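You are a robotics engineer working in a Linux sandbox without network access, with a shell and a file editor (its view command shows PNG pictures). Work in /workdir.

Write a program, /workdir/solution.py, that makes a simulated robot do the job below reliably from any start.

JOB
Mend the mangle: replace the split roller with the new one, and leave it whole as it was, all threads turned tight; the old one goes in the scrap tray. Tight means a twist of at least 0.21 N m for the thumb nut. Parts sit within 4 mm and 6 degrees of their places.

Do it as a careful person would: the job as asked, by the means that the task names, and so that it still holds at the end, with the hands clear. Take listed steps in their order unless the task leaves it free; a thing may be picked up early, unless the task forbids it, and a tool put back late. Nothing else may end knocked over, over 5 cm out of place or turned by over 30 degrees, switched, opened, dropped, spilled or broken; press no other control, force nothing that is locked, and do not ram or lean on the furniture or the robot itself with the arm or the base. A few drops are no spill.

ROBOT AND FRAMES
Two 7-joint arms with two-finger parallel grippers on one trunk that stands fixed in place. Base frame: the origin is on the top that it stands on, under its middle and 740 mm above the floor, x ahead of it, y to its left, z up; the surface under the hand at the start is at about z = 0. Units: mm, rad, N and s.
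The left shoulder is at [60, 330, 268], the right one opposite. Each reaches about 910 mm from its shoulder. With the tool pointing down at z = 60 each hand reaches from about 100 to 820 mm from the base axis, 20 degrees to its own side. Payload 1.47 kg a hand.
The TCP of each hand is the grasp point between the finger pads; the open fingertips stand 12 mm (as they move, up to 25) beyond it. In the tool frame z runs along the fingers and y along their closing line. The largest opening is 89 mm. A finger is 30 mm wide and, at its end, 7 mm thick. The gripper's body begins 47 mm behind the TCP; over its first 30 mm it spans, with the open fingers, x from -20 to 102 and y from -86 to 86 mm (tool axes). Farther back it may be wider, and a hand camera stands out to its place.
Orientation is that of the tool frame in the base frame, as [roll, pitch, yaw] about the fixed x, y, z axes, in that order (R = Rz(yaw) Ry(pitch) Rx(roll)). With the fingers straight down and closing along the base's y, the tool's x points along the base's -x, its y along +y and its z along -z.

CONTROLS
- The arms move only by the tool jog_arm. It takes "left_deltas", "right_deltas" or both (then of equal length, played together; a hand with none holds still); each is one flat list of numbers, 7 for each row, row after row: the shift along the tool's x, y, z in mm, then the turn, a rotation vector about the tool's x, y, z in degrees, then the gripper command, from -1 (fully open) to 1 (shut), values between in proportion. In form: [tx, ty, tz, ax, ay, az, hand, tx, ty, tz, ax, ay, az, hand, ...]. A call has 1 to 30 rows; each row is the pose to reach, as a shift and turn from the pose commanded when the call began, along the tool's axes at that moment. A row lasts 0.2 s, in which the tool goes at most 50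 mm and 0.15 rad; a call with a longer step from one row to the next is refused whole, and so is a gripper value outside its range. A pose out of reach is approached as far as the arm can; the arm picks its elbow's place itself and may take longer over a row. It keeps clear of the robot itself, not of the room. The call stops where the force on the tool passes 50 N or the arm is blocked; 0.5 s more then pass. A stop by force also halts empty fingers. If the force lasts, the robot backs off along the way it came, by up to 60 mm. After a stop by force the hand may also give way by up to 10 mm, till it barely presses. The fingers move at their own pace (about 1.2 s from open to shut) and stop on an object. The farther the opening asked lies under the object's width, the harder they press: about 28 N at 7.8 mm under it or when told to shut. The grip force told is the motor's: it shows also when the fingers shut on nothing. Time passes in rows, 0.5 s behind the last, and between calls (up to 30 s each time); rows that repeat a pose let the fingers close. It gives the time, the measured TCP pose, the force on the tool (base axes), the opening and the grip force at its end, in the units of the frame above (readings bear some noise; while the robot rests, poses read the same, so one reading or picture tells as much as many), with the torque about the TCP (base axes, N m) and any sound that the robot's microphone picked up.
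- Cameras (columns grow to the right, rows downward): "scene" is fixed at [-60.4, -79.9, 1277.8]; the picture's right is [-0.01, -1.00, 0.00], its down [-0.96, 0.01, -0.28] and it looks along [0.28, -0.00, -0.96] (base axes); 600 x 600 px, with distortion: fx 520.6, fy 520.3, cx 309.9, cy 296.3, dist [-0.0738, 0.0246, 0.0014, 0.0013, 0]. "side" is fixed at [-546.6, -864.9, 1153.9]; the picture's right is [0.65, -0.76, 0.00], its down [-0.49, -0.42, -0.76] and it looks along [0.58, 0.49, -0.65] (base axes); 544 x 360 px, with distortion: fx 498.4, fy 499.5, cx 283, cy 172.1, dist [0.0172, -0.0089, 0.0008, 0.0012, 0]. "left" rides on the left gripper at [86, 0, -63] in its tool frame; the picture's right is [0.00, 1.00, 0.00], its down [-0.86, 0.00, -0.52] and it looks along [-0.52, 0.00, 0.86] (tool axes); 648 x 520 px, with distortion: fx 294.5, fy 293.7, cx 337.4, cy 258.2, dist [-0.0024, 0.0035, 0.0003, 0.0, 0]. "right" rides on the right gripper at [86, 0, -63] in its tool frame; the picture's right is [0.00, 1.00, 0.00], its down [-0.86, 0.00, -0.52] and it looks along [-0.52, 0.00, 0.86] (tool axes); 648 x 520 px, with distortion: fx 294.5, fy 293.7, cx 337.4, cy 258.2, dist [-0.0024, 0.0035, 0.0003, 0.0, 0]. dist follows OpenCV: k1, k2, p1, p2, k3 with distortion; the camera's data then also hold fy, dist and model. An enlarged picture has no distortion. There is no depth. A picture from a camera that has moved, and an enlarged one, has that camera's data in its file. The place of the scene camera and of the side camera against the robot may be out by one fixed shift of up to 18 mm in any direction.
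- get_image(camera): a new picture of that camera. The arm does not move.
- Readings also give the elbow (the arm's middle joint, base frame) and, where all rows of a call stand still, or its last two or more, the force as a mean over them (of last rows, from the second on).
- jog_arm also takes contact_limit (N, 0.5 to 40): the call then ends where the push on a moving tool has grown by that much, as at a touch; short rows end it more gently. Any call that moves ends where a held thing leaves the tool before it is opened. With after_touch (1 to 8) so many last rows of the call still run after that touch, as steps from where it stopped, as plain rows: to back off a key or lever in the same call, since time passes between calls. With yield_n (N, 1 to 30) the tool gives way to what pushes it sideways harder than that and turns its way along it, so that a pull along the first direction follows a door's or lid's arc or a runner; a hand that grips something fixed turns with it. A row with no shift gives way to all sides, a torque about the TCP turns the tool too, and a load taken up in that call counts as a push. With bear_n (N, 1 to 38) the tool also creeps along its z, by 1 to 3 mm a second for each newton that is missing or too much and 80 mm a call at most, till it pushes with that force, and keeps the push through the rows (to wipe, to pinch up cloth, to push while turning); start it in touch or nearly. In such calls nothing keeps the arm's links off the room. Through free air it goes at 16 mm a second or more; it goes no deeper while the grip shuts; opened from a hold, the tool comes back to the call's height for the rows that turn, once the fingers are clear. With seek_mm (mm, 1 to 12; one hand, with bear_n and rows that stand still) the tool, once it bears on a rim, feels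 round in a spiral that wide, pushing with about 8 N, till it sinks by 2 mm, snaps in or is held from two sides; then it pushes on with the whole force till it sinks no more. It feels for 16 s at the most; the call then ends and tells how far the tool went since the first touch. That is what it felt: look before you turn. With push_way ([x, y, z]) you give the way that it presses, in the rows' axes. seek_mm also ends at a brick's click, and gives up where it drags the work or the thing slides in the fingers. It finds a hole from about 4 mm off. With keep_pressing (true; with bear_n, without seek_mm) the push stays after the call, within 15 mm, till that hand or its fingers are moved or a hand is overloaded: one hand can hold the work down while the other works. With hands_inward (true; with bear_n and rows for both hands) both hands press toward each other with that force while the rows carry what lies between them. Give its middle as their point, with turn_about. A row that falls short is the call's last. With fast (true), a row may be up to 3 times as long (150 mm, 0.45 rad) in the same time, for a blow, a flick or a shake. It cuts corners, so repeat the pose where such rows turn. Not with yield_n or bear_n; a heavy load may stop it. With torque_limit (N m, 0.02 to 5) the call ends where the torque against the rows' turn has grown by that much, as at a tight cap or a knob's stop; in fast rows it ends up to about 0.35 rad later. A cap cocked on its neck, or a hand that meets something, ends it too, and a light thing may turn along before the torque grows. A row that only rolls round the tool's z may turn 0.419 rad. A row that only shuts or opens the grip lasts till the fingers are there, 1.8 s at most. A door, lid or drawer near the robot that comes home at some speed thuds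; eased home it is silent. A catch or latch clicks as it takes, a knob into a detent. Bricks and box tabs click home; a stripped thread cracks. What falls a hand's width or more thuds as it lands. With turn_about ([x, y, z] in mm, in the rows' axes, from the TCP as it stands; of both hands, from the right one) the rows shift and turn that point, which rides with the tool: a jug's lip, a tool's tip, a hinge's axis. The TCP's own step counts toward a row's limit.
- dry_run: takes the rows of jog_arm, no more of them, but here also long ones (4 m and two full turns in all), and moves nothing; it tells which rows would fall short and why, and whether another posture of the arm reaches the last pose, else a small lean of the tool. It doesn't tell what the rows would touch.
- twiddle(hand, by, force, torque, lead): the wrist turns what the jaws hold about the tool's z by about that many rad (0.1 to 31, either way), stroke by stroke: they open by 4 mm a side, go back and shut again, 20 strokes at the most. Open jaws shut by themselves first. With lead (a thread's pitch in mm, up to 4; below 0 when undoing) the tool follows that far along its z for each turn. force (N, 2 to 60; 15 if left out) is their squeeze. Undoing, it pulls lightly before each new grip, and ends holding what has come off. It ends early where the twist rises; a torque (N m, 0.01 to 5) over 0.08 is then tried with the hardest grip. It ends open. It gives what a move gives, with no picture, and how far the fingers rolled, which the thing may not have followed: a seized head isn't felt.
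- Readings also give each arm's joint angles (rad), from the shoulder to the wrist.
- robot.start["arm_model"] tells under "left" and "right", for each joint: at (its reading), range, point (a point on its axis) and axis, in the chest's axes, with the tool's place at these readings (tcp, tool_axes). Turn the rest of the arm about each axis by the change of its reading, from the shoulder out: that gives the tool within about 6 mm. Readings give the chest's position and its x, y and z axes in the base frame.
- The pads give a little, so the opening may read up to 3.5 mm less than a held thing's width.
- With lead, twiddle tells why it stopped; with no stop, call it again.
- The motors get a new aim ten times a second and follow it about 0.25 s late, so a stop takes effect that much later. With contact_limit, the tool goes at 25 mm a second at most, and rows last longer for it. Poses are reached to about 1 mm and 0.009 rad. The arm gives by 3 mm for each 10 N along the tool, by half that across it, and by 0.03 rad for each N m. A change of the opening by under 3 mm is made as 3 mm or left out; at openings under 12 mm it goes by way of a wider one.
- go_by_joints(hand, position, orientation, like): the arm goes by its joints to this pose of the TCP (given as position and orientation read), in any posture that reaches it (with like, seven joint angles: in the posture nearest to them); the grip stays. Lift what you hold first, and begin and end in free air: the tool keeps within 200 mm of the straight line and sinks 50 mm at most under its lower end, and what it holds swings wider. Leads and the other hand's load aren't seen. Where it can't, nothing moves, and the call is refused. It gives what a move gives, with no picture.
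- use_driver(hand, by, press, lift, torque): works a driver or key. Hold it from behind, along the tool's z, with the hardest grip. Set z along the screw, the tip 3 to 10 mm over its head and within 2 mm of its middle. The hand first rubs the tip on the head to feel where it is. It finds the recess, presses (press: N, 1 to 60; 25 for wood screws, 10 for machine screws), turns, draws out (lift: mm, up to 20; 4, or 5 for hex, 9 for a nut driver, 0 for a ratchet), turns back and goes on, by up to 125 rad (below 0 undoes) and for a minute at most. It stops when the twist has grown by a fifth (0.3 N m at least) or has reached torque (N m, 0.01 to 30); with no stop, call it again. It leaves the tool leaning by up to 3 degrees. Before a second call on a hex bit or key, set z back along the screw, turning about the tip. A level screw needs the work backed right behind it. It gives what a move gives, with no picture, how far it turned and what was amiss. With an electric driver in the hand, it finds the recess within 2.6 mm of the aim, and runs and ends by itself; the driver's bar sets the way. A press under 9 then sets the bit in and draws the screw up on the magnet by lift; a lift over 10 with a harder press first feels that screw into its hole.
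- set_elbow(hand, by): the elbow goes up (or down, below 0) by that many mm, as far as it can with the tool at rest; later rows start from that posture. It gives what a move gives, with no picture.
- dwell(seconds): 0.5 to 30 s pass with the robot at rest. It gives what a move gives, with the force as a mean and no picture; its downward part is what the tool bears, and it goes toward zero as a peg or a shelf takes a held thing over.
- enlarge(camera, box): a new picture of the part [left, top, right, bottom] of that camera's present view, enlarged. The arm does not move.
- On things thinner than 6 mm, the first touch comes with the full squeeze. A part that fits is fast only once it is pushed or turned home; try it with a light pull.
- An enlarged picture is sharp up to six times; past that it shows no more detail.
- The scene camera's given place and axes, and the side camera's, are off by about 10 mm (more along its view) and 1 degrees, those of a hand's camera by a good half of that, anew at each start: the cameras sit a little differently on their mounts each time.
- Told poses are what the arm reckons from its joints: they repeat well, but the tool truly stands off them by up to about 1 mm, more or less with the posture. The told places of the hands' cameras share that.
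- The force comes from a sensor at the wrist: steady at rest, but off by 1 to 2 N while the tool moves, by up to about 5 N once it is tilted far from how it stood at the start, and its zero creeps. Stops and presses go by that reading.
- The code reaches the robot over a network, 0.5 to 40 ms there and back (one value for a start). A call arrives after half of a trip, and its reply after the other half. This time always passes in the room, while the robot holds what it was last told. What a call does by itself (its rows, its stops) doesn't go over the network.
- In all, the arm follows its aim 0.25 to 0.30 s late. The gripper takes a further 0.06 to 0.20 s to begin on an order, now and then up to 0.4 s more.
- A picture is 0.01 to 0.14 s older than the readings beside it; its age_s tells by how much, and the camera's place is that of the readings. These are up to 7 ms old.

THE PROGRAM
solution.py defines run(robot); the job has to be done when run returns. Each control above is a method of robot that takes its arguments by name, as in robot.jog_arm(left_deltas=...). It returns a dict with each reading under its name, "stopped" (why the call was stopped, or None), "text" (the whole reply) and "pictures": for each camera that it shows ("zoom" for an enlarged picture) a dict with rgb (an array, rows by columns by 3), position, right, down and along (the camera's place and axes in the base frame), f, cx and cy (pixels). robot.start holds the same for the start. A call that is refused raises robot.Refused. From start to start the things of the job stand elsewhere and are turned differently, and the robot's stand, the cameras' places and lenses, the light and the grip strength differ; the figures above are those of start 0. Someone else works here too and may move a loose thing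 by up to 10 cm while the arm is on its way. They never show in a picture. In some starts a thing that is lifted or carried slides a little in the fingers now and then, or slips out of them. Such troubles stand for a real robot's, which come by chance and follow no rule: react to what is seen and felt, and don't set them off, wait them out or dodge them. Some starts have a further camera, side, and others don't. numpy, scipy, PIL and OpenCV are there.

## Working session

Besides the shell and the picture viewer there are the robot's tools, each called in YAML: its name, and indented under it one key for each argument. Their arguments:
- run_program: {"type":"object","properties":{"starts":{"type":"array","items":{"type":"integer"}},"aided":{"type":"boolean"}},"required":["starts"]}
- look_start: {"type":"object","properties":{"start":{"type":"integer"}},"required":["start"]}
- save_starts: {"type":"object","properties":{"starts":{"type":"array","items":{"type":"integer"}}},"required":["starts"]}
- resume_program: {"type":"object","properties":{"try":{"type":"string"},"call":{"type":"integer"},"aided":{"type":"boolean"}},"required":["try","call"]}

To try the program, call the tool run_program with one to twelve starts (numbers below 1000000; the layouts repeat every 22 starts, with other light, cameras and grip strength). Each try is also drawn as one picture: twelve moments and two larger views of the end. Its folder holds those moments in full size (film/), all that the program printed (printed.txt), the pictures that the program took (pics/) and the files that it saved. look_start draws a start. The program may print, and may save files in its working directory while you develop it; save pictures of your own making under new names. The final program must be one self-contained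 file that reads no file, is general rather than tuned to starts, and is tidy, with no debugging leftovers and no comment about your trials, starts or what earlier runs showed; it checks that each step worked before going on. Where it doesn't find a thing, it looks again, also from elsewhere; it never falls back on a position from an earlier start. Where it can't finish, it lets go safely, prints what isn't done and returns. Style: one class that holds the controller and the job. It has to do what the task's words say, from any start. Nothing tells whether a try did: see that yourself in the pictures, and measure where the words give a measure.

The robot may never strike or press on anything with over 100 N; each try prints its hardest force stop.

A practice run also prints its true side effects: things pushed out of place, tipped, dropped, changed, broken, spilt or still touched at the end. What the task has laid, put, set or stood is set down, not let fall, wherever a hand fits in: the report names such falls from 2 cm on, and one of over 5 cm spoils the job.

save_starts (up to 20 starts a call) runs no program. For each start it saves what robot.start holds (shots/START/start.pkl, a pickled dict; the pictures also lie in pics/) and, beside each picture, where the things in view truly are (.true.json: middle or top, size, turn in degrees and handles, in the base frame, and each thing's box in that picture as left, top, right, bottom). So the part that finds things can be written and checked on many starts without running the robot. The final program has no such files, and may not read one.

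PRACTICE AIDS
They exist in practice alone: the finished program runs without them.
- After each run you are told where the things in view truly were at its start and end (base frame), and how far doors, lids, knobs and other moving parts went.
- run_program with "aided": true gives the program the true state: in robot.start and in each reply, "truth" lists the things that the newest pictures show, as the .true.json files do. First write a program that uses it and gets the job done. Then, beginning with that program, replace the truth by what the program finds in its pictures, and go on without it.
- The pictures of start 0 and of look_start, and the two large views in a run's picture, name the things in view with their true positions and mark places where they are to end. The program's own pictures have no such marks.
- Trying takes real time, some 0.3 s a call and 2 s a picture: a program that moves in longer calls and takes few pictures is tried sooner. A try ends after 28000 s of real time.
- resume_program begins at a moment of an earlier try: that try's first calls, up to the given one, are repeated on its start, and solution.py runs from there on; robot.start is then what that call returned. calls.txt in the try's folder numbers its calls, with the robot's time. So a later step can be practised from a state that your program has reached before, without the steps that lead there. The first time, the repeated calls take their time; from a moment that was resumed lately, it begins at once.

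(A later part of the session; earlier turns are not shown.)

```bash
cd /workdir; cat dev/t5.py dev/rec.py dev/log.py dev/lg.sh dev/ed.py; cat dev/t9d.py; ls runs | tail -20
```

```text
import sys,time; sys.path.insert(0,'/workdir/dev')
import rec, pickle, plain as P
from rec import *
def mender_at(r,n):
    st={**r.replies[0],'pictures':{h:loadpic(f'{r.dir}/pics/000_{h}.png') for h in HANDS}}
    m=P.Mender(Record(start=st)); d=pickle.loads(r.states[n])
    m.bare=np.unpackbits(d.pop('bare'))[:m.bare.size].reshape(m.bare.shape)>0
    for t,s in zip(m.things,d.pop('things')): t.__dict__.update(s)
    m.__dict__.update(d); m.reply=reading(r,n); return m
def view_at(r,m,c):
    h=r.replies[c-r.first]['kw']['camera']; m.reply=reading(r,c); return m.view(h,{'pictures':{h:loadpic(r.files[c,h])}})
def brief(pose): return "(%.1f %.1f %.1f | %.1f %.1f %.1f)"%(*pose[:3,3],*Rotation.from_matrix(pose[:3,:3]).as_euler("xyz",degrees=True))
def verbose():
    f=P.fit_pose
    def g(*a,**k):
        fit=f(*a,**k); print('     fit',brief(fit.pose),'%.2f'%fit.share,fit.count); return fit
    P.fit_pose=g
if __name__=='__main__':
    import warnings; warnings.simplefilter('ignore')
    r=load('014'); verbose()
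    for c in (169,177,179,181,184):
        m=mender_at(r,176); v=view_at(r,m,c); t=time.time(); b=m.things[9]
        print(c,m.find(b,[v],150),brief(b.pose),'%.1f s'%(time.time()-t))
import sys,pickle,glob,json,numpy as np,cv2
sys.path.insert(0,'/workdir/dev')
from plain import *
from util import loadpic
np.set_printoptions(precision=2,suppress=True,linewidth=200)
def load(name):
    d=glob.glob(f'/workdir/runs/{name}*')[0]; r=Record(**pickle.load(open(d+'/record.pkl','rb'))); r.dir=d
    first=r.replies[0].get('first',0)
    files=sorted((f for f in glob.glob(d+'/pics/*.png') if not f.split('/')[-1].startswith('000')),key=lambda f:int(f.split('/')[-1].split('_')[0]))
    calls=[i+first for i,x in enumerate(r.replies) if x.get('name') in('get_image','enlarge')]
    files=files[len(files)-len(calls):]
    r.files={(c,r.replies[c-first]['kw']['camera']):f for c,f in zip(calls,files)}
    for h in HANDS: r.files[0,h]=f'{d}/pics/000_{h}.png'
    r.first=first
    return r
def tool_of(x,h):
    p=shift(*x[h+'_position']); p[:3,:3]=Rotation.from_euler('xyz',x[h+'_orientation']).as_matrix(); return p
def reading(r,c):
    c-=r.first
    while 'left_position' not in r.replies[c]: c-=1
    return r.replies[c]
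def overlay(r,f,scale=1.5,crop=False,k=0):
    c,h,pose,px,out=f['views'][k]; v=view_of(loadpic(r.files[c,h]))
    im=cv2.resize(v.rgb,None,fx=scale,fy=scale,interpolation=cv2.INTER_CUBIC)
    for q,o in zip(px,out): cv2.circle(im,tuple(int(v) for v in np.rint(((q+0.5)*scale-0.5)*16)),12,(255,0,0) if o else (255,0,255),-1,cv2.LINE_AA,4)
    if crop and len(px):
        a=np.maximum((px.min(0)-25)*scale,0).astype(int); b=((px.max(0)+25)*scale).astype(int); im=im[a[1]:b[1],a[0]:b[0]].copy()
    cv2.putText(im,'%d %s %s %.2f n%d'%(c,f['name'],f['who'][-8:],f['share'],f['count']),(3,14),0,0.5,(255,255,0),1)
    return im
def sheet(ims,cols,path='/workdir/pics/m.png'):
    h=max(i.shape[0] for i in ims); w=max(i.shape[1] for i in ims); ims=[np.pad(i,((0,h-i.shape[0]),(0,w-i.shape[1]),(0,0))) for i in ims]
    while len(ims)%cols: ims.append(ims[0]*0)
    cv2.imwrite(path,np.vstack([np.hstack(ims[i:i+cols]) for i in range(0,len(ims),cols)])[:,:,::-1])
if __name__=='__main__':
    r=load(sys.argv[1]); scale=float(sys.argv[2]); cols=int(sys.argv[3]); ims=[]
    for a in sys.argv[4:]:
        c,_,name=a.partition(':'); crop=name.endswith('+'); name=name.rstrip('+')
        fs=[f for f in r.fits if f['n']==int(c) and f['name'].startswith(name)]
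        if fs:
            f=max(fs,key=lambda f:f['share']); ims+=[overlay(r,f,scale,crop,k) for k in range(len(f['views']))]
        else: ims.append(cv2.resize(loadpic([v for k,v in r.files.items() if k[0]==int(c)][0])['rgb'],None,fx=scale,fy=scale))
    sheet(ims,cols)
import pickle, sys, time, traceback
np.set_printoptions(precision=2, suppress=True, linewidth=250)
LOG = open("log.txt", "w", buffering=1)
FITS, REPLIES, STATES, NOW = [], [], {}, Record(n=0, pic=0, cpu=time.process_time(), total=0.0, mender=None, tries=0)
KINDS = dict(FRAME=FRAME, NUT=NUT, BAR=BAR, SPRING=SPRING, BLOCK=BLOCK, ROLLER=ROLLER, TRAY=TRAY, REST=REST, LEAFLET=LEAFLET)
CAM = shift(86.25, 0, -63.2) @ turn(z=math.pi / 2) @ turn(x=-31.12 * DEG)
_print = print
def print(*a):
    _print(f"[{NOW.n}]", *a); _print("#####", *a, file=LOG)
    if str(a[0]).startswith("Trying"):
        NOW.tries += 1
        if NOW.tries > 7: raise KeyError("too many tries")
def note(*a): _print("     ", *a, file=LOG)
def callers(n=3):
    return ">".join([f.name for f in traceback.extract_stack()[:-2] if f.name not in ("jog", "drive", "<module>", "run", "mend", "call", "<genexpr>", "wrapped_", "found_")][-n:])
def brief(pose):
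    e = Rotation.from_matrix(pose[:3, :3]).as_euler("xyz", degrees=True)
    return "(%.1f %.1f %.1f | %.1f %.1f %.1f)" % (*pose[:3, 3], *e)
def state_of(m):
    d = {k: v for k, v in m.__dict__.items() if k in ("openings", "mounts", "doubt", "shunned", "waiting", "arms", "aims")}
    d["bare"] = np.packbits(m.bare)
    d["things"] = [{k: v for k, v in t.__dict__.items() if k not in ("kind", "form")} for t in m.things]
    return pickle.dumps(d)
class Logged:
    def __init__(self, robot):
        self.r, self.start, self.Refused = robot, robot.start, robot.Refused
        REPLIES.append({k: v for k, v in robot.start.items() if k != "pictures"})
        for p in robot.start.get("pictures", {}).values(): p["call"] = NOW.n
    def __getattr__(self, name):
        def call(**kw):
            cpu = time.process_time() - NOW.cpu; NOW.total += cpu
            hand = kw.get("hand") or kw.get("camera") or ("left" if "left_deltas" in kw else "right")
            if NOW.mender is not None and (name == "get_image" or "contact_limit" in kw or True): STATES[NOW.n] = state_of(NOW.mender)
            NOW.n += 1
            if NOW.mender is not None and NOW.mender.reply.get("t", 0) - self.start.get("t", 0) > 1100: raise KeyError("too long")
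            try: r = getattr(self.r, name)(**kw)
            except self.Refused as e:
                note("REFUSED", name, e); raise
            REPLIES.append({**{k: v for k, v in r.items() if k not in ("pictures",)}, "name": name, "kw": kw})
            for p in r.get("pictures", {}).values(): p["call"] = NOW.n
            rows = np.array(kw.get(hand + "_deltas", [])).reshape(-1, 7)
            extra = {k: v for k, v in kw.items() if "limit" in k or k in ("bear_n", "seek_mm", "yield_n")}
            if name == "dry_run": s = f"{len(rows)} rows " + ("SHORT " + r["text"][:300].replace("\n", "|") if "fall short" in r["text"] else "ok")
            elif name == "get_image":
                s = ""
            else:
                o = np.degrees(r[hand + "_orientation"])
                s = (f"{len(rows)}r {rows[-1, :6].round(1).tolist()} " if len(rows) else "") + f"{extra or ''} -> {r[hand + '_position']} ({o[0] % 360 - 180:.1f} {o[1]:.1f} {o[2]:.1f}) F{r.get(hand + '_mean force', r[hand + '_force'])} T{r[hand + '_ft_torque']} w{r[hand + '_width']} {str(r['stopped'] or '').replace('stopped in row ', 'STOP ')[:(7 if 'as much as was asked' in str(r['stopped']) else 400)]}"
                odd = [l for l in r.get("text", "").split("\n") if not l.startswith(("t:", "left", "right", "chest", "stops so")) and l.strip() and not r["stopped"] and name != "get_image"]
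                if odd: s += " TEXT " + "|".join(odd)[:400]
            _print(f"{NOW.n} t{r.get('t', 0):.0f}" + (f" cpu{cpu:.1f}" if cpu > 0.5 else ""), hand[0].upper(), name[:4], callers(2), s, file=LOG)
            if name == "get_image" and "truth" in r: note("truth", [(t["name"][-6:], *t.get("centre", t.get("top")), t["yaw"]) for t in r["truth"] if t["name"][-5:] not in ("scrap",) and "crank" not in t["name"]])
            NOW.cpu = time.process_time()
            return r
        return call
_view_of, _fit_pose = view_of, fit_pose
def view_of(picture):
    view = _view_of(picture); view.call = picture.get("call"); view.picture = {k: v for k, v in picture.items() if k != "rgb"}
    return view
def fit_pose(views, form, pose, spread, pivot=None, others=(), sweep=True):
    fit = _fit_pose(views, form, pose, spread, pivot, others, sweep)
    name = next((k for k, kind in KINDS.items() if kind.form.solids[0].radius == form.solids[0].radius), "?")
    six = six_of(inverse(pose) @ fit.pose)
    if callers(1) != "fitted": note("fit", callers(1), name, [v.call for v in views], brief(fit.pose), "moved", six[:3], six[3:] / DEG, "share %.2f n %d" % (fit.share, fit.count))
    edges = [visible_edges(v, form, fit.pose, others) for v in views]
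    FITS.append(dict(n=NOW.n, name=name, who=callers(1), guess=pose, pose=fit.pose, share=fit.share, count=fit.count, spread=spread, pivot=pivot,
                     views=[(v.call, v.hand, v.pose, e.pixels.astype(np.float32), e.outline) for v, e in zip(views, edges)]))
    return fit
_mm = Mender.measure_mangle
def wrapped_(self, view):
    seen = _mm(self, view)
    six = six_of(inverse(CAM) @ self.mounts[view.hand])
    note("mangle", brief(self.frame.pose), "seen", None if seen is None else brief(seen), "mount", six[:3], six[3:] / DEG)
    return seen
Mender.measure_mangle = wrapped_
_find = Mender.find
def found_(self, thing, views, radius=None):
    first, before = len(FITS), thing.pose
    ok = _find(self, thing, views, radius)
    note("find", thing.name, ok, radius, [v.call for v in views][-3:], brief(thing.pose) if ok else "", "was", None if before is None else brief(before), "shares", sorted({round(float(f["share"]), 2) for f in FITS[first:]})[::-1][:3])
    return ok
Mender.find = found_
def restore(m, blob):
    d = pickle.loads(blob)
    m.bare = np.unpackbits(d.pop("bare"))[:m.bare.size].reshape(m.bare.shape) > 0
    for t, s in zip(m.things, d.pop("things")): t.__dict__.update(s)
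    m.__dict__.update(d)
def body(m): m.mend()
def run(robot):
    try:
        NOW.mender = Mender(Logged(robot))
        body(NOW.mender)
    except Exception:
        print(traceback.format_exc())
    finally:
        print("cpu %.0f t %s" % (NOW.total, NOW.mender.reply.get("t")))
        pickle.dump(dict(fits=FITS, replies=REPLIES, states=STATES), open("record.pkl", "wb"))
#!/bin/bash
# lg.sh TRY FROM TO [grep -v pattern]
awk -v a=$2 -v b=$3 '/^[0-9]+ /{n=$1} n>=a && n<=b' $(ls $1/log.txt /workdir/runs/$1*/log.txt 2>/dev/null) | grep -v "truth\|dry_\|get_ \|fit fitted${4:+\|$4}" | sed -E 's/jog_ //; s/\[[-0-9., ]*\] (.*)->/\1->/; s/contact_limit/cl/; s/torque_limit/tl/; s/, /,/g; s/ +/ /g' | cut -c1-${W:-170}
def sub(path,a,b,n=1):
    path={'M':'src/60_mender.py','V':'src/30_vision.py','T':'src/20_things.py','G':'src/50_grips.py','A':'src/40_arms.py','S':'src/35_search.py','H':'src/00_head.py'}.get(path,path)
    s=open(path).read(); assert s.count(a)>=1,(path,a); assert n==0 or s.count(a)==n,(path,a,s.count(a)); open(path,'w').write(s.replace(a,b))
def method(name,text,path='src/60_mender.py'):
    import re
    s=open(path).read(); m=re.search(r'    def %s\(.*?(?=\n\n    (def |# ---|@)|\n\n\ndef )'%name,s,re.S); assert m,name
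    open(path,'w').write(s[:m.start()]+text.strip('\n')+s[m.end():])
import sys; sys.path.insert(0,'/workdir/dev')
from t5 import *
import warnings; warnings.simplefilter('ignore')
def tray_form(t,e,zf,r=6):
    section=((0,4),(0,30),(t,30),(t+e,zf))
    walls=[solid([(x,s*(55-d),z) for x in (-155+r,155-r) for d,z in section]) for s in (1,-1)]+[solid([(s*(155-d),y,z) for y in (-55+r,55-r) for d,z in section]) for s in (1,-1)]
    return shape([box((-155,155),(-55,55),(0,4),"pale"),*walls],5)
data=pickle.load(open('/tmp/traydata.pkl','rb'))[::2]
for s in (101,103,104,106,107,108,109):
    r=load(f'018_start{s}')
    t=[t for t in r.replies[0]['truth'] if t['name']=='scrap'][0]
    f=[f for f in r.fits if f['name']=='TRAY' and f['n']>150][0]; c=f['n']
    f=max([g for g in r.fits if g['name']=='TRAY' and g['n']==c and np.hypot(*(g['pose'][:2,3]-t['top'][:2]))<8],key=lambda g:g['share'])
    m=mender_at(r,c); v=view_at(r,m,c); pose=upright(*t['top'][:2],0,heading(f['pose']))
    data.append((s,c,v,pose,m.shapes_but(m.tray)[1]))
def score(p,show=False):
    f=tray_form(*p)
    fits=[fit_pose([v],f,pose,[1.5,1.5,1,0.003,0.003,0.005],others=oth,sweep=False) for s,c,v,pose,oth in data]
    if show: print(np.array([f.share for f in fits])); print(np.array([gap(f.pose,d[3])[0] for f,d in zip(fits,data)]))
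    return np.mean([f.share for f in fits])

for t in (2,3):
  for e in (0,2):
    for zf in (5,7,9,11): print(t,e,zf,round(score([t,e,zf]),3),flush=True)
012_start4
013_start4
014_start4
015_start4
016_start4
017_start2
017_start6
017_start7
018_start100
018_start101
018_start102
018_start103
018_start104
018_start105
018_start106
018_start107
018_start108
018_start109
018_start110
018_start111
```

```bash
cd /workdir; W=190 dev/lg.sh 018_start104 340 372; echo; W=190 dev/lg.sh 018_start106 385 425
```

```text
 fit measure_load NUT [340] (592.7 -61.5 253.3 | -0.1 -0.1 104.9) moved [ 2.4 0.08 -0.77] [-0.02 -0.1 -0. ] share 0.98 n 54
 fit measure_load NUT [340] (592.6 -60.7 253.8 | -0.1 -1.5 104.9) moved [ 3.19 0.06 -0.3 ] [-0.01 -1.46 0. ] share 1.00 n 56
 fit measure_load NUT [340] (592.6 -60.7 253.8 | -0.1 -1.4 104.9) moved [ 3.18 0.06 -0.3 ] [-0.01 -1.45 0. ] share 1.00 n 56
 fit measure_mangle FRAME [340] (482.4 -113.6 0.2 | -0.1 0.1 14.5) moved [-0.14 -0.45 0.23] [-0.09 0.07 -0.15] share 0.84 n 527
 mangle (482.5 -113.2 -0.0 | 0.0 -0.0 14.6) seen (482.5 -113.3 0.2 | 0.0 0.0 14.5) mount [ 3.79 -5.23 0.96] [-0.53 -0.01 -0.06]
341 t617 R feel_in>move 1r -> [594.5,-65.6,282.7] (-0.1 0.0 104.4) F[-0.1,0.0,-1.5] T[0.0,-0.02,0.0] w28.8 
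342 t618 R feel_in>move 2r -> [593.9,-66.5,266.4] (-0.1 0.0 104.4) F[0.0,0.0,-1.1] T[-0.01,-0.02,0.0] w28.8 
343 t620 R feel_in>lower 10r {'cl': 4} -> [593.8,-66.0,252.7] (0.0 0.0 104.4) F[0.4,0.2,-0.5] T[-0.02,0.07,0.01] w28.8 STOP 9 
346 t624 R screw_on>stroke 12r {'tl': 0.1} -> [595.1,-61.3,251.6] (-0.1 0.8 -141.9) F[8.9,8.7,-4.5] T[0.09,-0.11,0.02] w28.8 
347 t632 R screw_on>stroke 30r {'tl': 0.1} -> [593.2,-63.0,251.3] (-0.1 0.0 -142.1) F[-3.5,3.0,-0.1] T[0.05,-0.1,0.03] w28.8 
348 t640 R screw_on>stroke 30r {'tl': 0.1} -> [593.1,-63.1,250.2] (-0.2 0.2 -142.1) F[-2.2,3.2,-0.5] T[0.05,0.02,0.01] w29.1 
349 t649 R screw_on>stroke 30r {'tl': 0.1} -> [593.0,-63.2,249.7] (-0.2 0.0 -142.3) F[-2.6,3.6,-0.1] T[0.02,-0.01,0.02] w29.1 
350 t656 R screw_on>stroke 30r {'tl': 0.1} -> [593.7,-62.8,249.0] (-0.1 0.1 -141.8) F[-2.4,3.5,-0.2] T[0.12,-0.09,0.03] w29.1 
351 t664 R screw_on>stroke 30r {'tl': 0.1} -> [593.1,-63.0,247.7] (-0.1 0.0 -142.4) F[-2.8,3.3,-0.1] T[0.06,-0.09,0.03] w29.1 
352 t673 R screw_on>stroke 30r {'tl': 0.1} -> [593.1,-62.9,247.8] (-0.0 0.2 -85.3) F[-1.4,-0.4,0.5] T[0.0,-0.07,-0.1] w28.8 STOP 30 (right hand): the torque grew by the amount asked; the com
353 t674 R screw_on>tighten 4r -> [592.8,-61.9,248.0] (0.1 0.0 -27.2) F[0.0,-0.2,-0.9] T[0.02,0.0,0.01] w39.7 
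354 t676 R tighten>grip 1r -> [592.7,-62.7,248.3] (-0.1 0.1 -27.3) F[-1.2,-1.38,-0.57] T[-0.05,0.03,0.01] w29.1 
355 t677 R screw_on>tighten 2r {'tl': 0.28} -> [592.7,-62.6,248.3] (0.0 0.1 -31.1) F[-1.9,-2.4,0.1] T[-0.22,0.14,0.14] w29.1 
356 t678 R screw_on>tighten 2r {'tl': 0.28} -> [592.7,-62.6,248.2] (-0.0 0.1 -34.8) F[-1.3,-2.5,-0.1] T[-0.24,0.12,0.19] w29.1 
357 t679 R screw_on>tighten 2r {'tl': 0.28} -> [592.8,-62.6,248.2] (0.1 0.2 -38.9) F[-1.1,-2.5,-0.4] T[-0.22,0.23,0.25] w29.1 
358 t680 R screw_on>tighten 2r {'tl': 0.28} -> [592.8,-62.6,248.2] (-0.0 0.2 -42.9) F[-1.5,-2.6,-0.6] T[-0.04,0.07,0.26] w29.1 
359 t681 R screw_on>tighten 2r {'tl': 0.28} -> [592.9,-62.6,248.2] (-0.1 0.3 -46.5) F[-0.9,-2.9,-0.7] T[0.06,0.03,0.3] w29.1 
360 t682 R screw_on>tighten 2r {'tl': 0.28} -> [592.9,-62.6,248.2] (-0.1 0.4 -50.5) F[-3.4,-4.3,0.5] T[0.0,0.0,0.47] w29.1 
361 t683 R screw_on>tighten 2r {'tl': 0.28} -> [592.9,-62.6,248.1] (0.0 0.0 -54.7) F[-3.1,-3.8,-0.2] T[-0.03,-0.02,0.36] w29.4 
362 t684 R screw_on>tighten 2r {'tl': 0.28} -> [592.8,-62.6,248.0] (0.2 0.2 -58.7) F[0.2,-1.4,-0.8] T[-0.09,0.09,0.32] w29.4 
363 t685 R screw_on>tighten 2r {'tl': 0.28} -> [592.7,-62.1,247.8] (0.1 0.2 -63.0) F[0.1,-0.2,-0.7] T[0.0,-0.04,0.26] w30.1 
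364 t689 R screw_on>stroke 27r {'tl': 0.1} -> [593.4,-63.1,247.9] (-0.1 0.0 -171.7) F[0.0,-1.2,-0.8] T[0.0,0.0,-0.07] w29.1 STOP 15 (right hand): the torque grew by the amount asked; the com
365 t691 R screw_on>tighten 4r -> [593.3,-62.9,247.8] (-0.1 0.0 -169.9) F[0.0,-0.2,-0.7] T[0.02,-0.01,0.0] w39.7 
366 t692 R tighten>grip 1r -> [593.4,-63.2,247.8] (-0.1 0.0 -169.9) F[-0.04,-0.62,-0.54] T[-0.22,-0.09,0.02] w28.8 
367 t694 R screw_on>tighten 2r {'tl': 0.28} -> [593.4,-63.2,247.8] (-0.1 0.1 -170.8) F[0.4,-0.4,-0.6] T[0.07,-0.01,-0.28] w29.1 STOP 2 (right hand): the torque grew by the amount asked; the 
368 t695 R let_go>grip 1r -> [593.4,-63.2,247.8] (-0.1 0.1 -170.3) F[-0.07,-0.21,-0.79] T[0.03,-0.02,0.0] w42.5 
369 t696 R let_go>move 3r -> [593.0,-63.3,326.9] (-0.1 0.1 -170.3) F[-0.2,-0.1,-1.1] T[0.01,-0.03,0.0] w42.5 
 fit measure_mangle FRAME [370] (483.0 -113.3 -0.2 | -0.0 -0.1 14.8) moved [ 0.46 -0.2 -0.15] [-0.04 -0.05 0.14] share 0.96 n 291
 mangle (482.5 -113.2 -0.0 | 0.0 -0.0 14.7) seen (482.8 -113.3 -0.2 | 0.0 0.0 14.8) mount [ 3.78 -5.24 0.95] [-0.53 -0. -0.06]
 fit sits NUT [370] (593.2 -63.0 218.2 | -0.0 -0.0 14.8) moved [-0.44 0.42 0.41] [-0. -0.05 -0.01] share 0.95 n 84
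 fit sits NUT [370] (592.4 -63.1 219.9 | -0.0 -0.9 14.7) moved [-1.18 0.52 2.05] [-0.05 -0.93 -0.07] share 0.96 n 84
##### Done: put back the first thumb nut.
372 t703 R step_aside>go 30r -> [352.5,-555.0,450.6] (0.1 0.1 -44.6) F[-0.1,-0.3,-0.4] T[0.03,-0.02,0.0] w42.5 

386 t650 R screw_on>stroke 3r {'tl': 0.1} -> [147.1,16.6,250.9] (0.2 -0.1 -93.5) F[-0.2,0.1,0.2] T[-0.03,0.03,-0.01] w29.4 TEXT head pan,tilt: [-0.236,1.126]
387 t659 R screw_on>stroke 30r {'tl': 0.1} -> [147.0,16.8,250.1] (0.2 0.0 -94.1) F[-0.2,-0.1,0.0] T[0.0,0.04,0.0] w29.4 TEXT head pan,tilt: [-0.236,1.126]
388 t667 R screw_on>stroke 30r {'tl': 0.1} -> [147.2,16.8,248.7] (0.1 0.0 -93.7) F[0.2,0.0,-0.2] T[-0.01,0.04,-0.01] w29.4 TEXT head pan,tilt: [-0.236,1.126]
389 t675 R screw_on>stroke 30r {'tl': 0.1} -> [147.0,17.0,248.2] (0.2 0.0 -94.0) F[0.4,-0.2,0.2] T[-0.02,0.07,-0.02] w30.1 TEXT head pan,tilt: [-0.236,1.126]
390 t684 R screw_on>stroke 30r {'tl': 0.1} -> [147.1,16.8,247.4] (-0.0 0.0 -93.6) F[0.4,0.5,-0.2] T[-0.06,0.02,0.01] w30.1 TEXT head pan,tilt: [-0.236,1.126]
391 t692 R screw_on>stroke 30r {'tl': 0.1} -> [147.3,16.8,246.1] (0.1 0.1 -93.8) F[0.0,-0.7,0.6] T[0.0,-0.04,-0.01] w30.1 TEXT head pan,tilt: [-0.236,1.126]
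392 t701 R screw_on>stroke 30r {'tl': 0.1} -> [147.0,16.6,245.3] (0.2 0.2 -93.8) F[0.4,1.3,-0.2] T[-0.05,0.07,-0.02] w29.4 TEXT head pan,tilt: [-0.236,1.126]
393 t708 R screw_on>stroke 30r {'tl': 0.1} -> [147.1,16.9,245.6] (-0.1 0.1 108.3) F[0.4,0.2,0.0] T[-0.05,0.03,-0.07] w29.4 STOP 22 (right hand): the torque grew by the amount asked; the comm
394 t710 R screw_on>tighten 4r -> [146.9,17.0,245.4] (-0.1 0.2 166.2) F[0.3,0.0,0.0] T[-0.01,0.04,0.0] w39.7 TEXT head pan,tilt: [-0.236,1.126]
395 t711 R tighten>grip 1r -> [146.9,17.0,245.3] (-0.1 0.2 166.2) F[0.14,0.13,0.04] T[-0.02,0.02,0.0] w29.4 TEXT head pan,tilt: [-0.236,1.126]
396 t712 R screw_on>tighten 2r {'tl': 0.28} -> [146.9,17.0,245.3] (-0.1 0.2 162.2) F[0.7,0.3,-0.1] T[-0.04,0.0,0.12] w29.4 TEXT head pan,tilt: [-0.236,1.126]
397 t713 R screw_on>tighten 2r {'tl': 0.28} -> [146.9,17.0,245.3] (-0.1 0.2 158.1) F[0.2,0.4,0.1] T[-0.05,0.02,0.17] w29.4 TEXT head pan,tilt: [-0.236,1.126]
398 t714 R screw_on>tighten 2r {'tl': 0.28} -> [146.9,17.0,245.3] (-0.1 0.2 154.4) F[0.6,0.0,0.2] T[-0.03,0.05,0.2] w29.4 TEXT head pan,tilt: [-0.236,1.126]
399 t715 R screw_on>tighten 2r {'tl': 0.28} -> [146.9,17.1,245.3] (-0.1 0.2 150.3) F[0.3,-0.2,0.3] T[-0.01,0.03,0.28] w29.4 TEXT head pan,tilt: [-0.236,1.126]
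400 t716 R screw_on>tighten 2r {'tl': 0.28} -> [146.9,17.1,245.0] (-0.1 0.2 146.4) F[0.5,0.5,-0.1] T[-0.03,0.05,0.27] w30.1 TEXT head pan,tilt: [-0.236,1.126]
401 t717 R screw_on>tighten 2r {'tl': 0.28} -> [146.9,17.1,244.6] (-0.1 0.2 142.6) F[0.2,1.7,0.0] T[-0.02,-0.03,0.22] w30.1 TEXT head pan,tilt: [-0.236,1.126]
402 t719 R screw_on>tighten 2r {'tl': 0.28} -> [147.0,17.1,244.5] (-0.1 0.2 138.0) F[0.4,1.5,-0.2] T[-0.02,-0.01,0.12] w29.4 TEXT head pan,tilt: [-0.236,1.126]
403 t720 R screw_on>tighten 2r {'tl': 0.28} -> [146.6,17.5,244.5] (0.0 0.1 134.1) F[0.4,1.5,-0.1] T[0.02,0.03,0.14] w29.4 TEXT head pan,tilt: [-0.236,1.126]
404 t722 R screw_on>tighten 2r {'tl': 0.28} -> [147.2,16.8,244.6] (-0.2 0.0 130.3) F[0.4,2.0,-2.8] T[0.0,-0.07,0.18] w29.1 TEXT head pan,tilt: [-0.236,1.126]
405 t725 R screw_on>stroke 21r {'tl': 0.1} -> [147.1,16.9,247.6] (-0.0 0.2 -121.7) F[0.3,-0.4,0.4] T[0.01,0.02,-0.09] w29.1 STOP 9 (right hand): the torque grew by the amount asked; the comm
406 t728 R screw_on>tighten 4r -> [147.2,16.7,245.5] (-0.0 0.2 -121.7) F[0.0,0.1,-0.1] T[-0.02,0.01,0.0] w39.7 TEXT head pan,tilt: [-0.236,1.126]
407 t729 R tighten>grip 1r -> [147.2,16.8,245.6] (-0.0 0.2 -121.7) F[-0.06,0.24,0.04] T[-0.03,0.09,-0.03] w29.1 TEXT head pan,tilt: [-0.236,1.126]
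408 t730 R screw_on>tighten 2r {'tl': 0.28} -> [147.2,16.8,245.6] (-0.1 0.2 -125.4) F[-0.2,-0.1,0.1] T[0.03,0.05,0.09] w29.1 TEXT head pan,tilt: [-0.236,1.126]
409 t731 R screw_on>tighten 2r {'tl': 0.28} -> [147.2,16.8,245.6] (-0.1 0.2 -129.3) F[0.5,-0.1,0.4] T[-0.02,-0.04,0.19] w29.1 TEXT head pan,tilt: [-0.236,1.126]
410 t732 R screw_on>tighten 2r {'tl': 0.28} -> [147.2,16.8,245.5] (-0.1 0.2 -133.2) F[0.1,0.1,0.2] T[-0.02,0.0,0.19] w29.1 TEXT head pan,tilt: [-0.236,1.126]
411 t733 R screw_on>tighten 2r {'tl': 0.28} -> [147.2,16.8,245.5] (-0.1 0.2 -137.1) F[0.8,0.0,0.2] T[-0.03,-0.01,0.27] w29.1 TEXT head pan,tilt: [-0.236,1.126]
412 t734 R screw_on>tighten 2r {'tl': 0.28} -> [147.2,16.8,245.4] (-0.1 0.3 -140.9) F[0.1,0.1,0.0] T[-0.01,0.02,0.28] w28.8 TEXT head pan,tilt: [-0.236,1.126]
413 t735 R screw_on>tighten 2r {'tl': 0.28} -> [147.1,16.8,245.4] (-0.1 0.3 -144.9) F[0.6,-0.2,0.0] T[0.01,-0.01,0.38] w28.8 TEXT head pan,tilt: [-0.236,1.126]
414 t736 R screw_on>tighten 2r {'tl': 0.28} -> [147.0,16.7,245.4] (-0.1 0.3 -148.6) F[0.4,0.6,0.1] T[0.02,0.04,0.41] w28.8 TEXT head pan,tilt: [-0.236,1.126]
415 t737 R screw_on>tighten 2r {'tl': 0.28} -> [146.9,16.6,245.3] (-0.1 0.3 -152.8) F[0.2,-1.9,-0.2] T[0.01,0.06,0.42] w29.1 TEXT head pan,tilt: [-0.236,1.126]
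416 t739 R screw_on>tighten 2r {'tl': 0.28} -> [146.7,16.6,245.3] (-0.1 0.3 -157.0) F[-2.3,4.5,-0.5] T[-0.16,-0.03,0.34] w29.1 TEXT head pan,tilt: [-0.236,1.126]
417 t742 R screw_on>stroke 18r {'tl': 0.1} -> [147.0,16.5,245.5] (-0.1 0.3 -123.8) F[-1.0,-0.1,0.1] T[-0.01,-0.08,-0.17] w28.8 STOP 6 (right hand): the torque grew by the amount asked; the c
418 t744 R screw_on>tighten 4r -> [147.1,16.6,245.5] (-0.1 0.3 -121.1) F[0.1,0.1,0.0] T[-0.03,0.02,-0.01] w40.3 TEXT head pan,tilt: [-0.236,1.126]
419 t746 R tighten>grip 1r -> [147.1,16.6,245.4] (-0.1 0.3 -121.1) F[0.22,-0.03,0.14] T[-0.12,0.14,-0.06] w29.1 TEXT head pan,tilt: [-0.236,1.126]
420 t746 R screw_on>tighten 2r {'tl': 0.28} -> [147.2,16.7,245.3] (-0.1 0.3 -122.5) F[-0.6,0.5,0.1] T[0.01,0.06,-0.39] w28.8 STOP 2 (right hand): the torque grew by the amount asked; the com
421 t748 R let_go>grip 1r -> [147.2,16.7,245.3] (-0.1 0.3 -121.5) F[-0.08,0.24,0.01] T[-0.02,0.02,-0.01] w41.9 TEXT head pan,tilt: [-0.236,1.126]
422 t749 R let_go>move 3r -> [147.0,15.8,325.6] (-0.2 0.4 -121.5) F[0.1,0.0,-0.2] T[-0.01,0.03,0.0] w41.9 TEXT head pan,tilt: [-0.236,1.126]
 fit measure_mangle FRAME [423] (186.8 -98.0 -0.2 | -0.1 0.1 99.0) moved [ 0.03 0.33 -0.25] [-0.02 0.12 -0.01] share 0.94 n 336
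 mangle (187.0 -98.0 0.1 | -0.0 -0.0 99.0) seen (186.5 -97.8 -0.1 | 0.0 0.0 99.0) mount [-2.18 7.09 5.5 ] [-0.02 0.21 -0.15]
 fit sits NUT [423] (147.0 17.0 218.1 | -0.0 -0.0 99.0) moved [-0.41 1.11 0.24] [-0.02 -0.03 0. ] share 0.90 n 84
 fit sits NUT [423] (146.8 16.7 219.2 | -0.5 -0.8 99.0) moved [-0.67 1.34 1.28] [-0.53 -0.77 -0.03] share 0.89 n 84
##### Done: put back the first thumb nut.
425 t756 R step_aside>go 30r -> [380.3,-408.2,450.0] (0.1 0.0 1.7) F[-0.4,-0.2,0.3] T[0.01,-0.04,0.0] w41.9 TEXT head pan,tilt: [-0.236,1.126]
```

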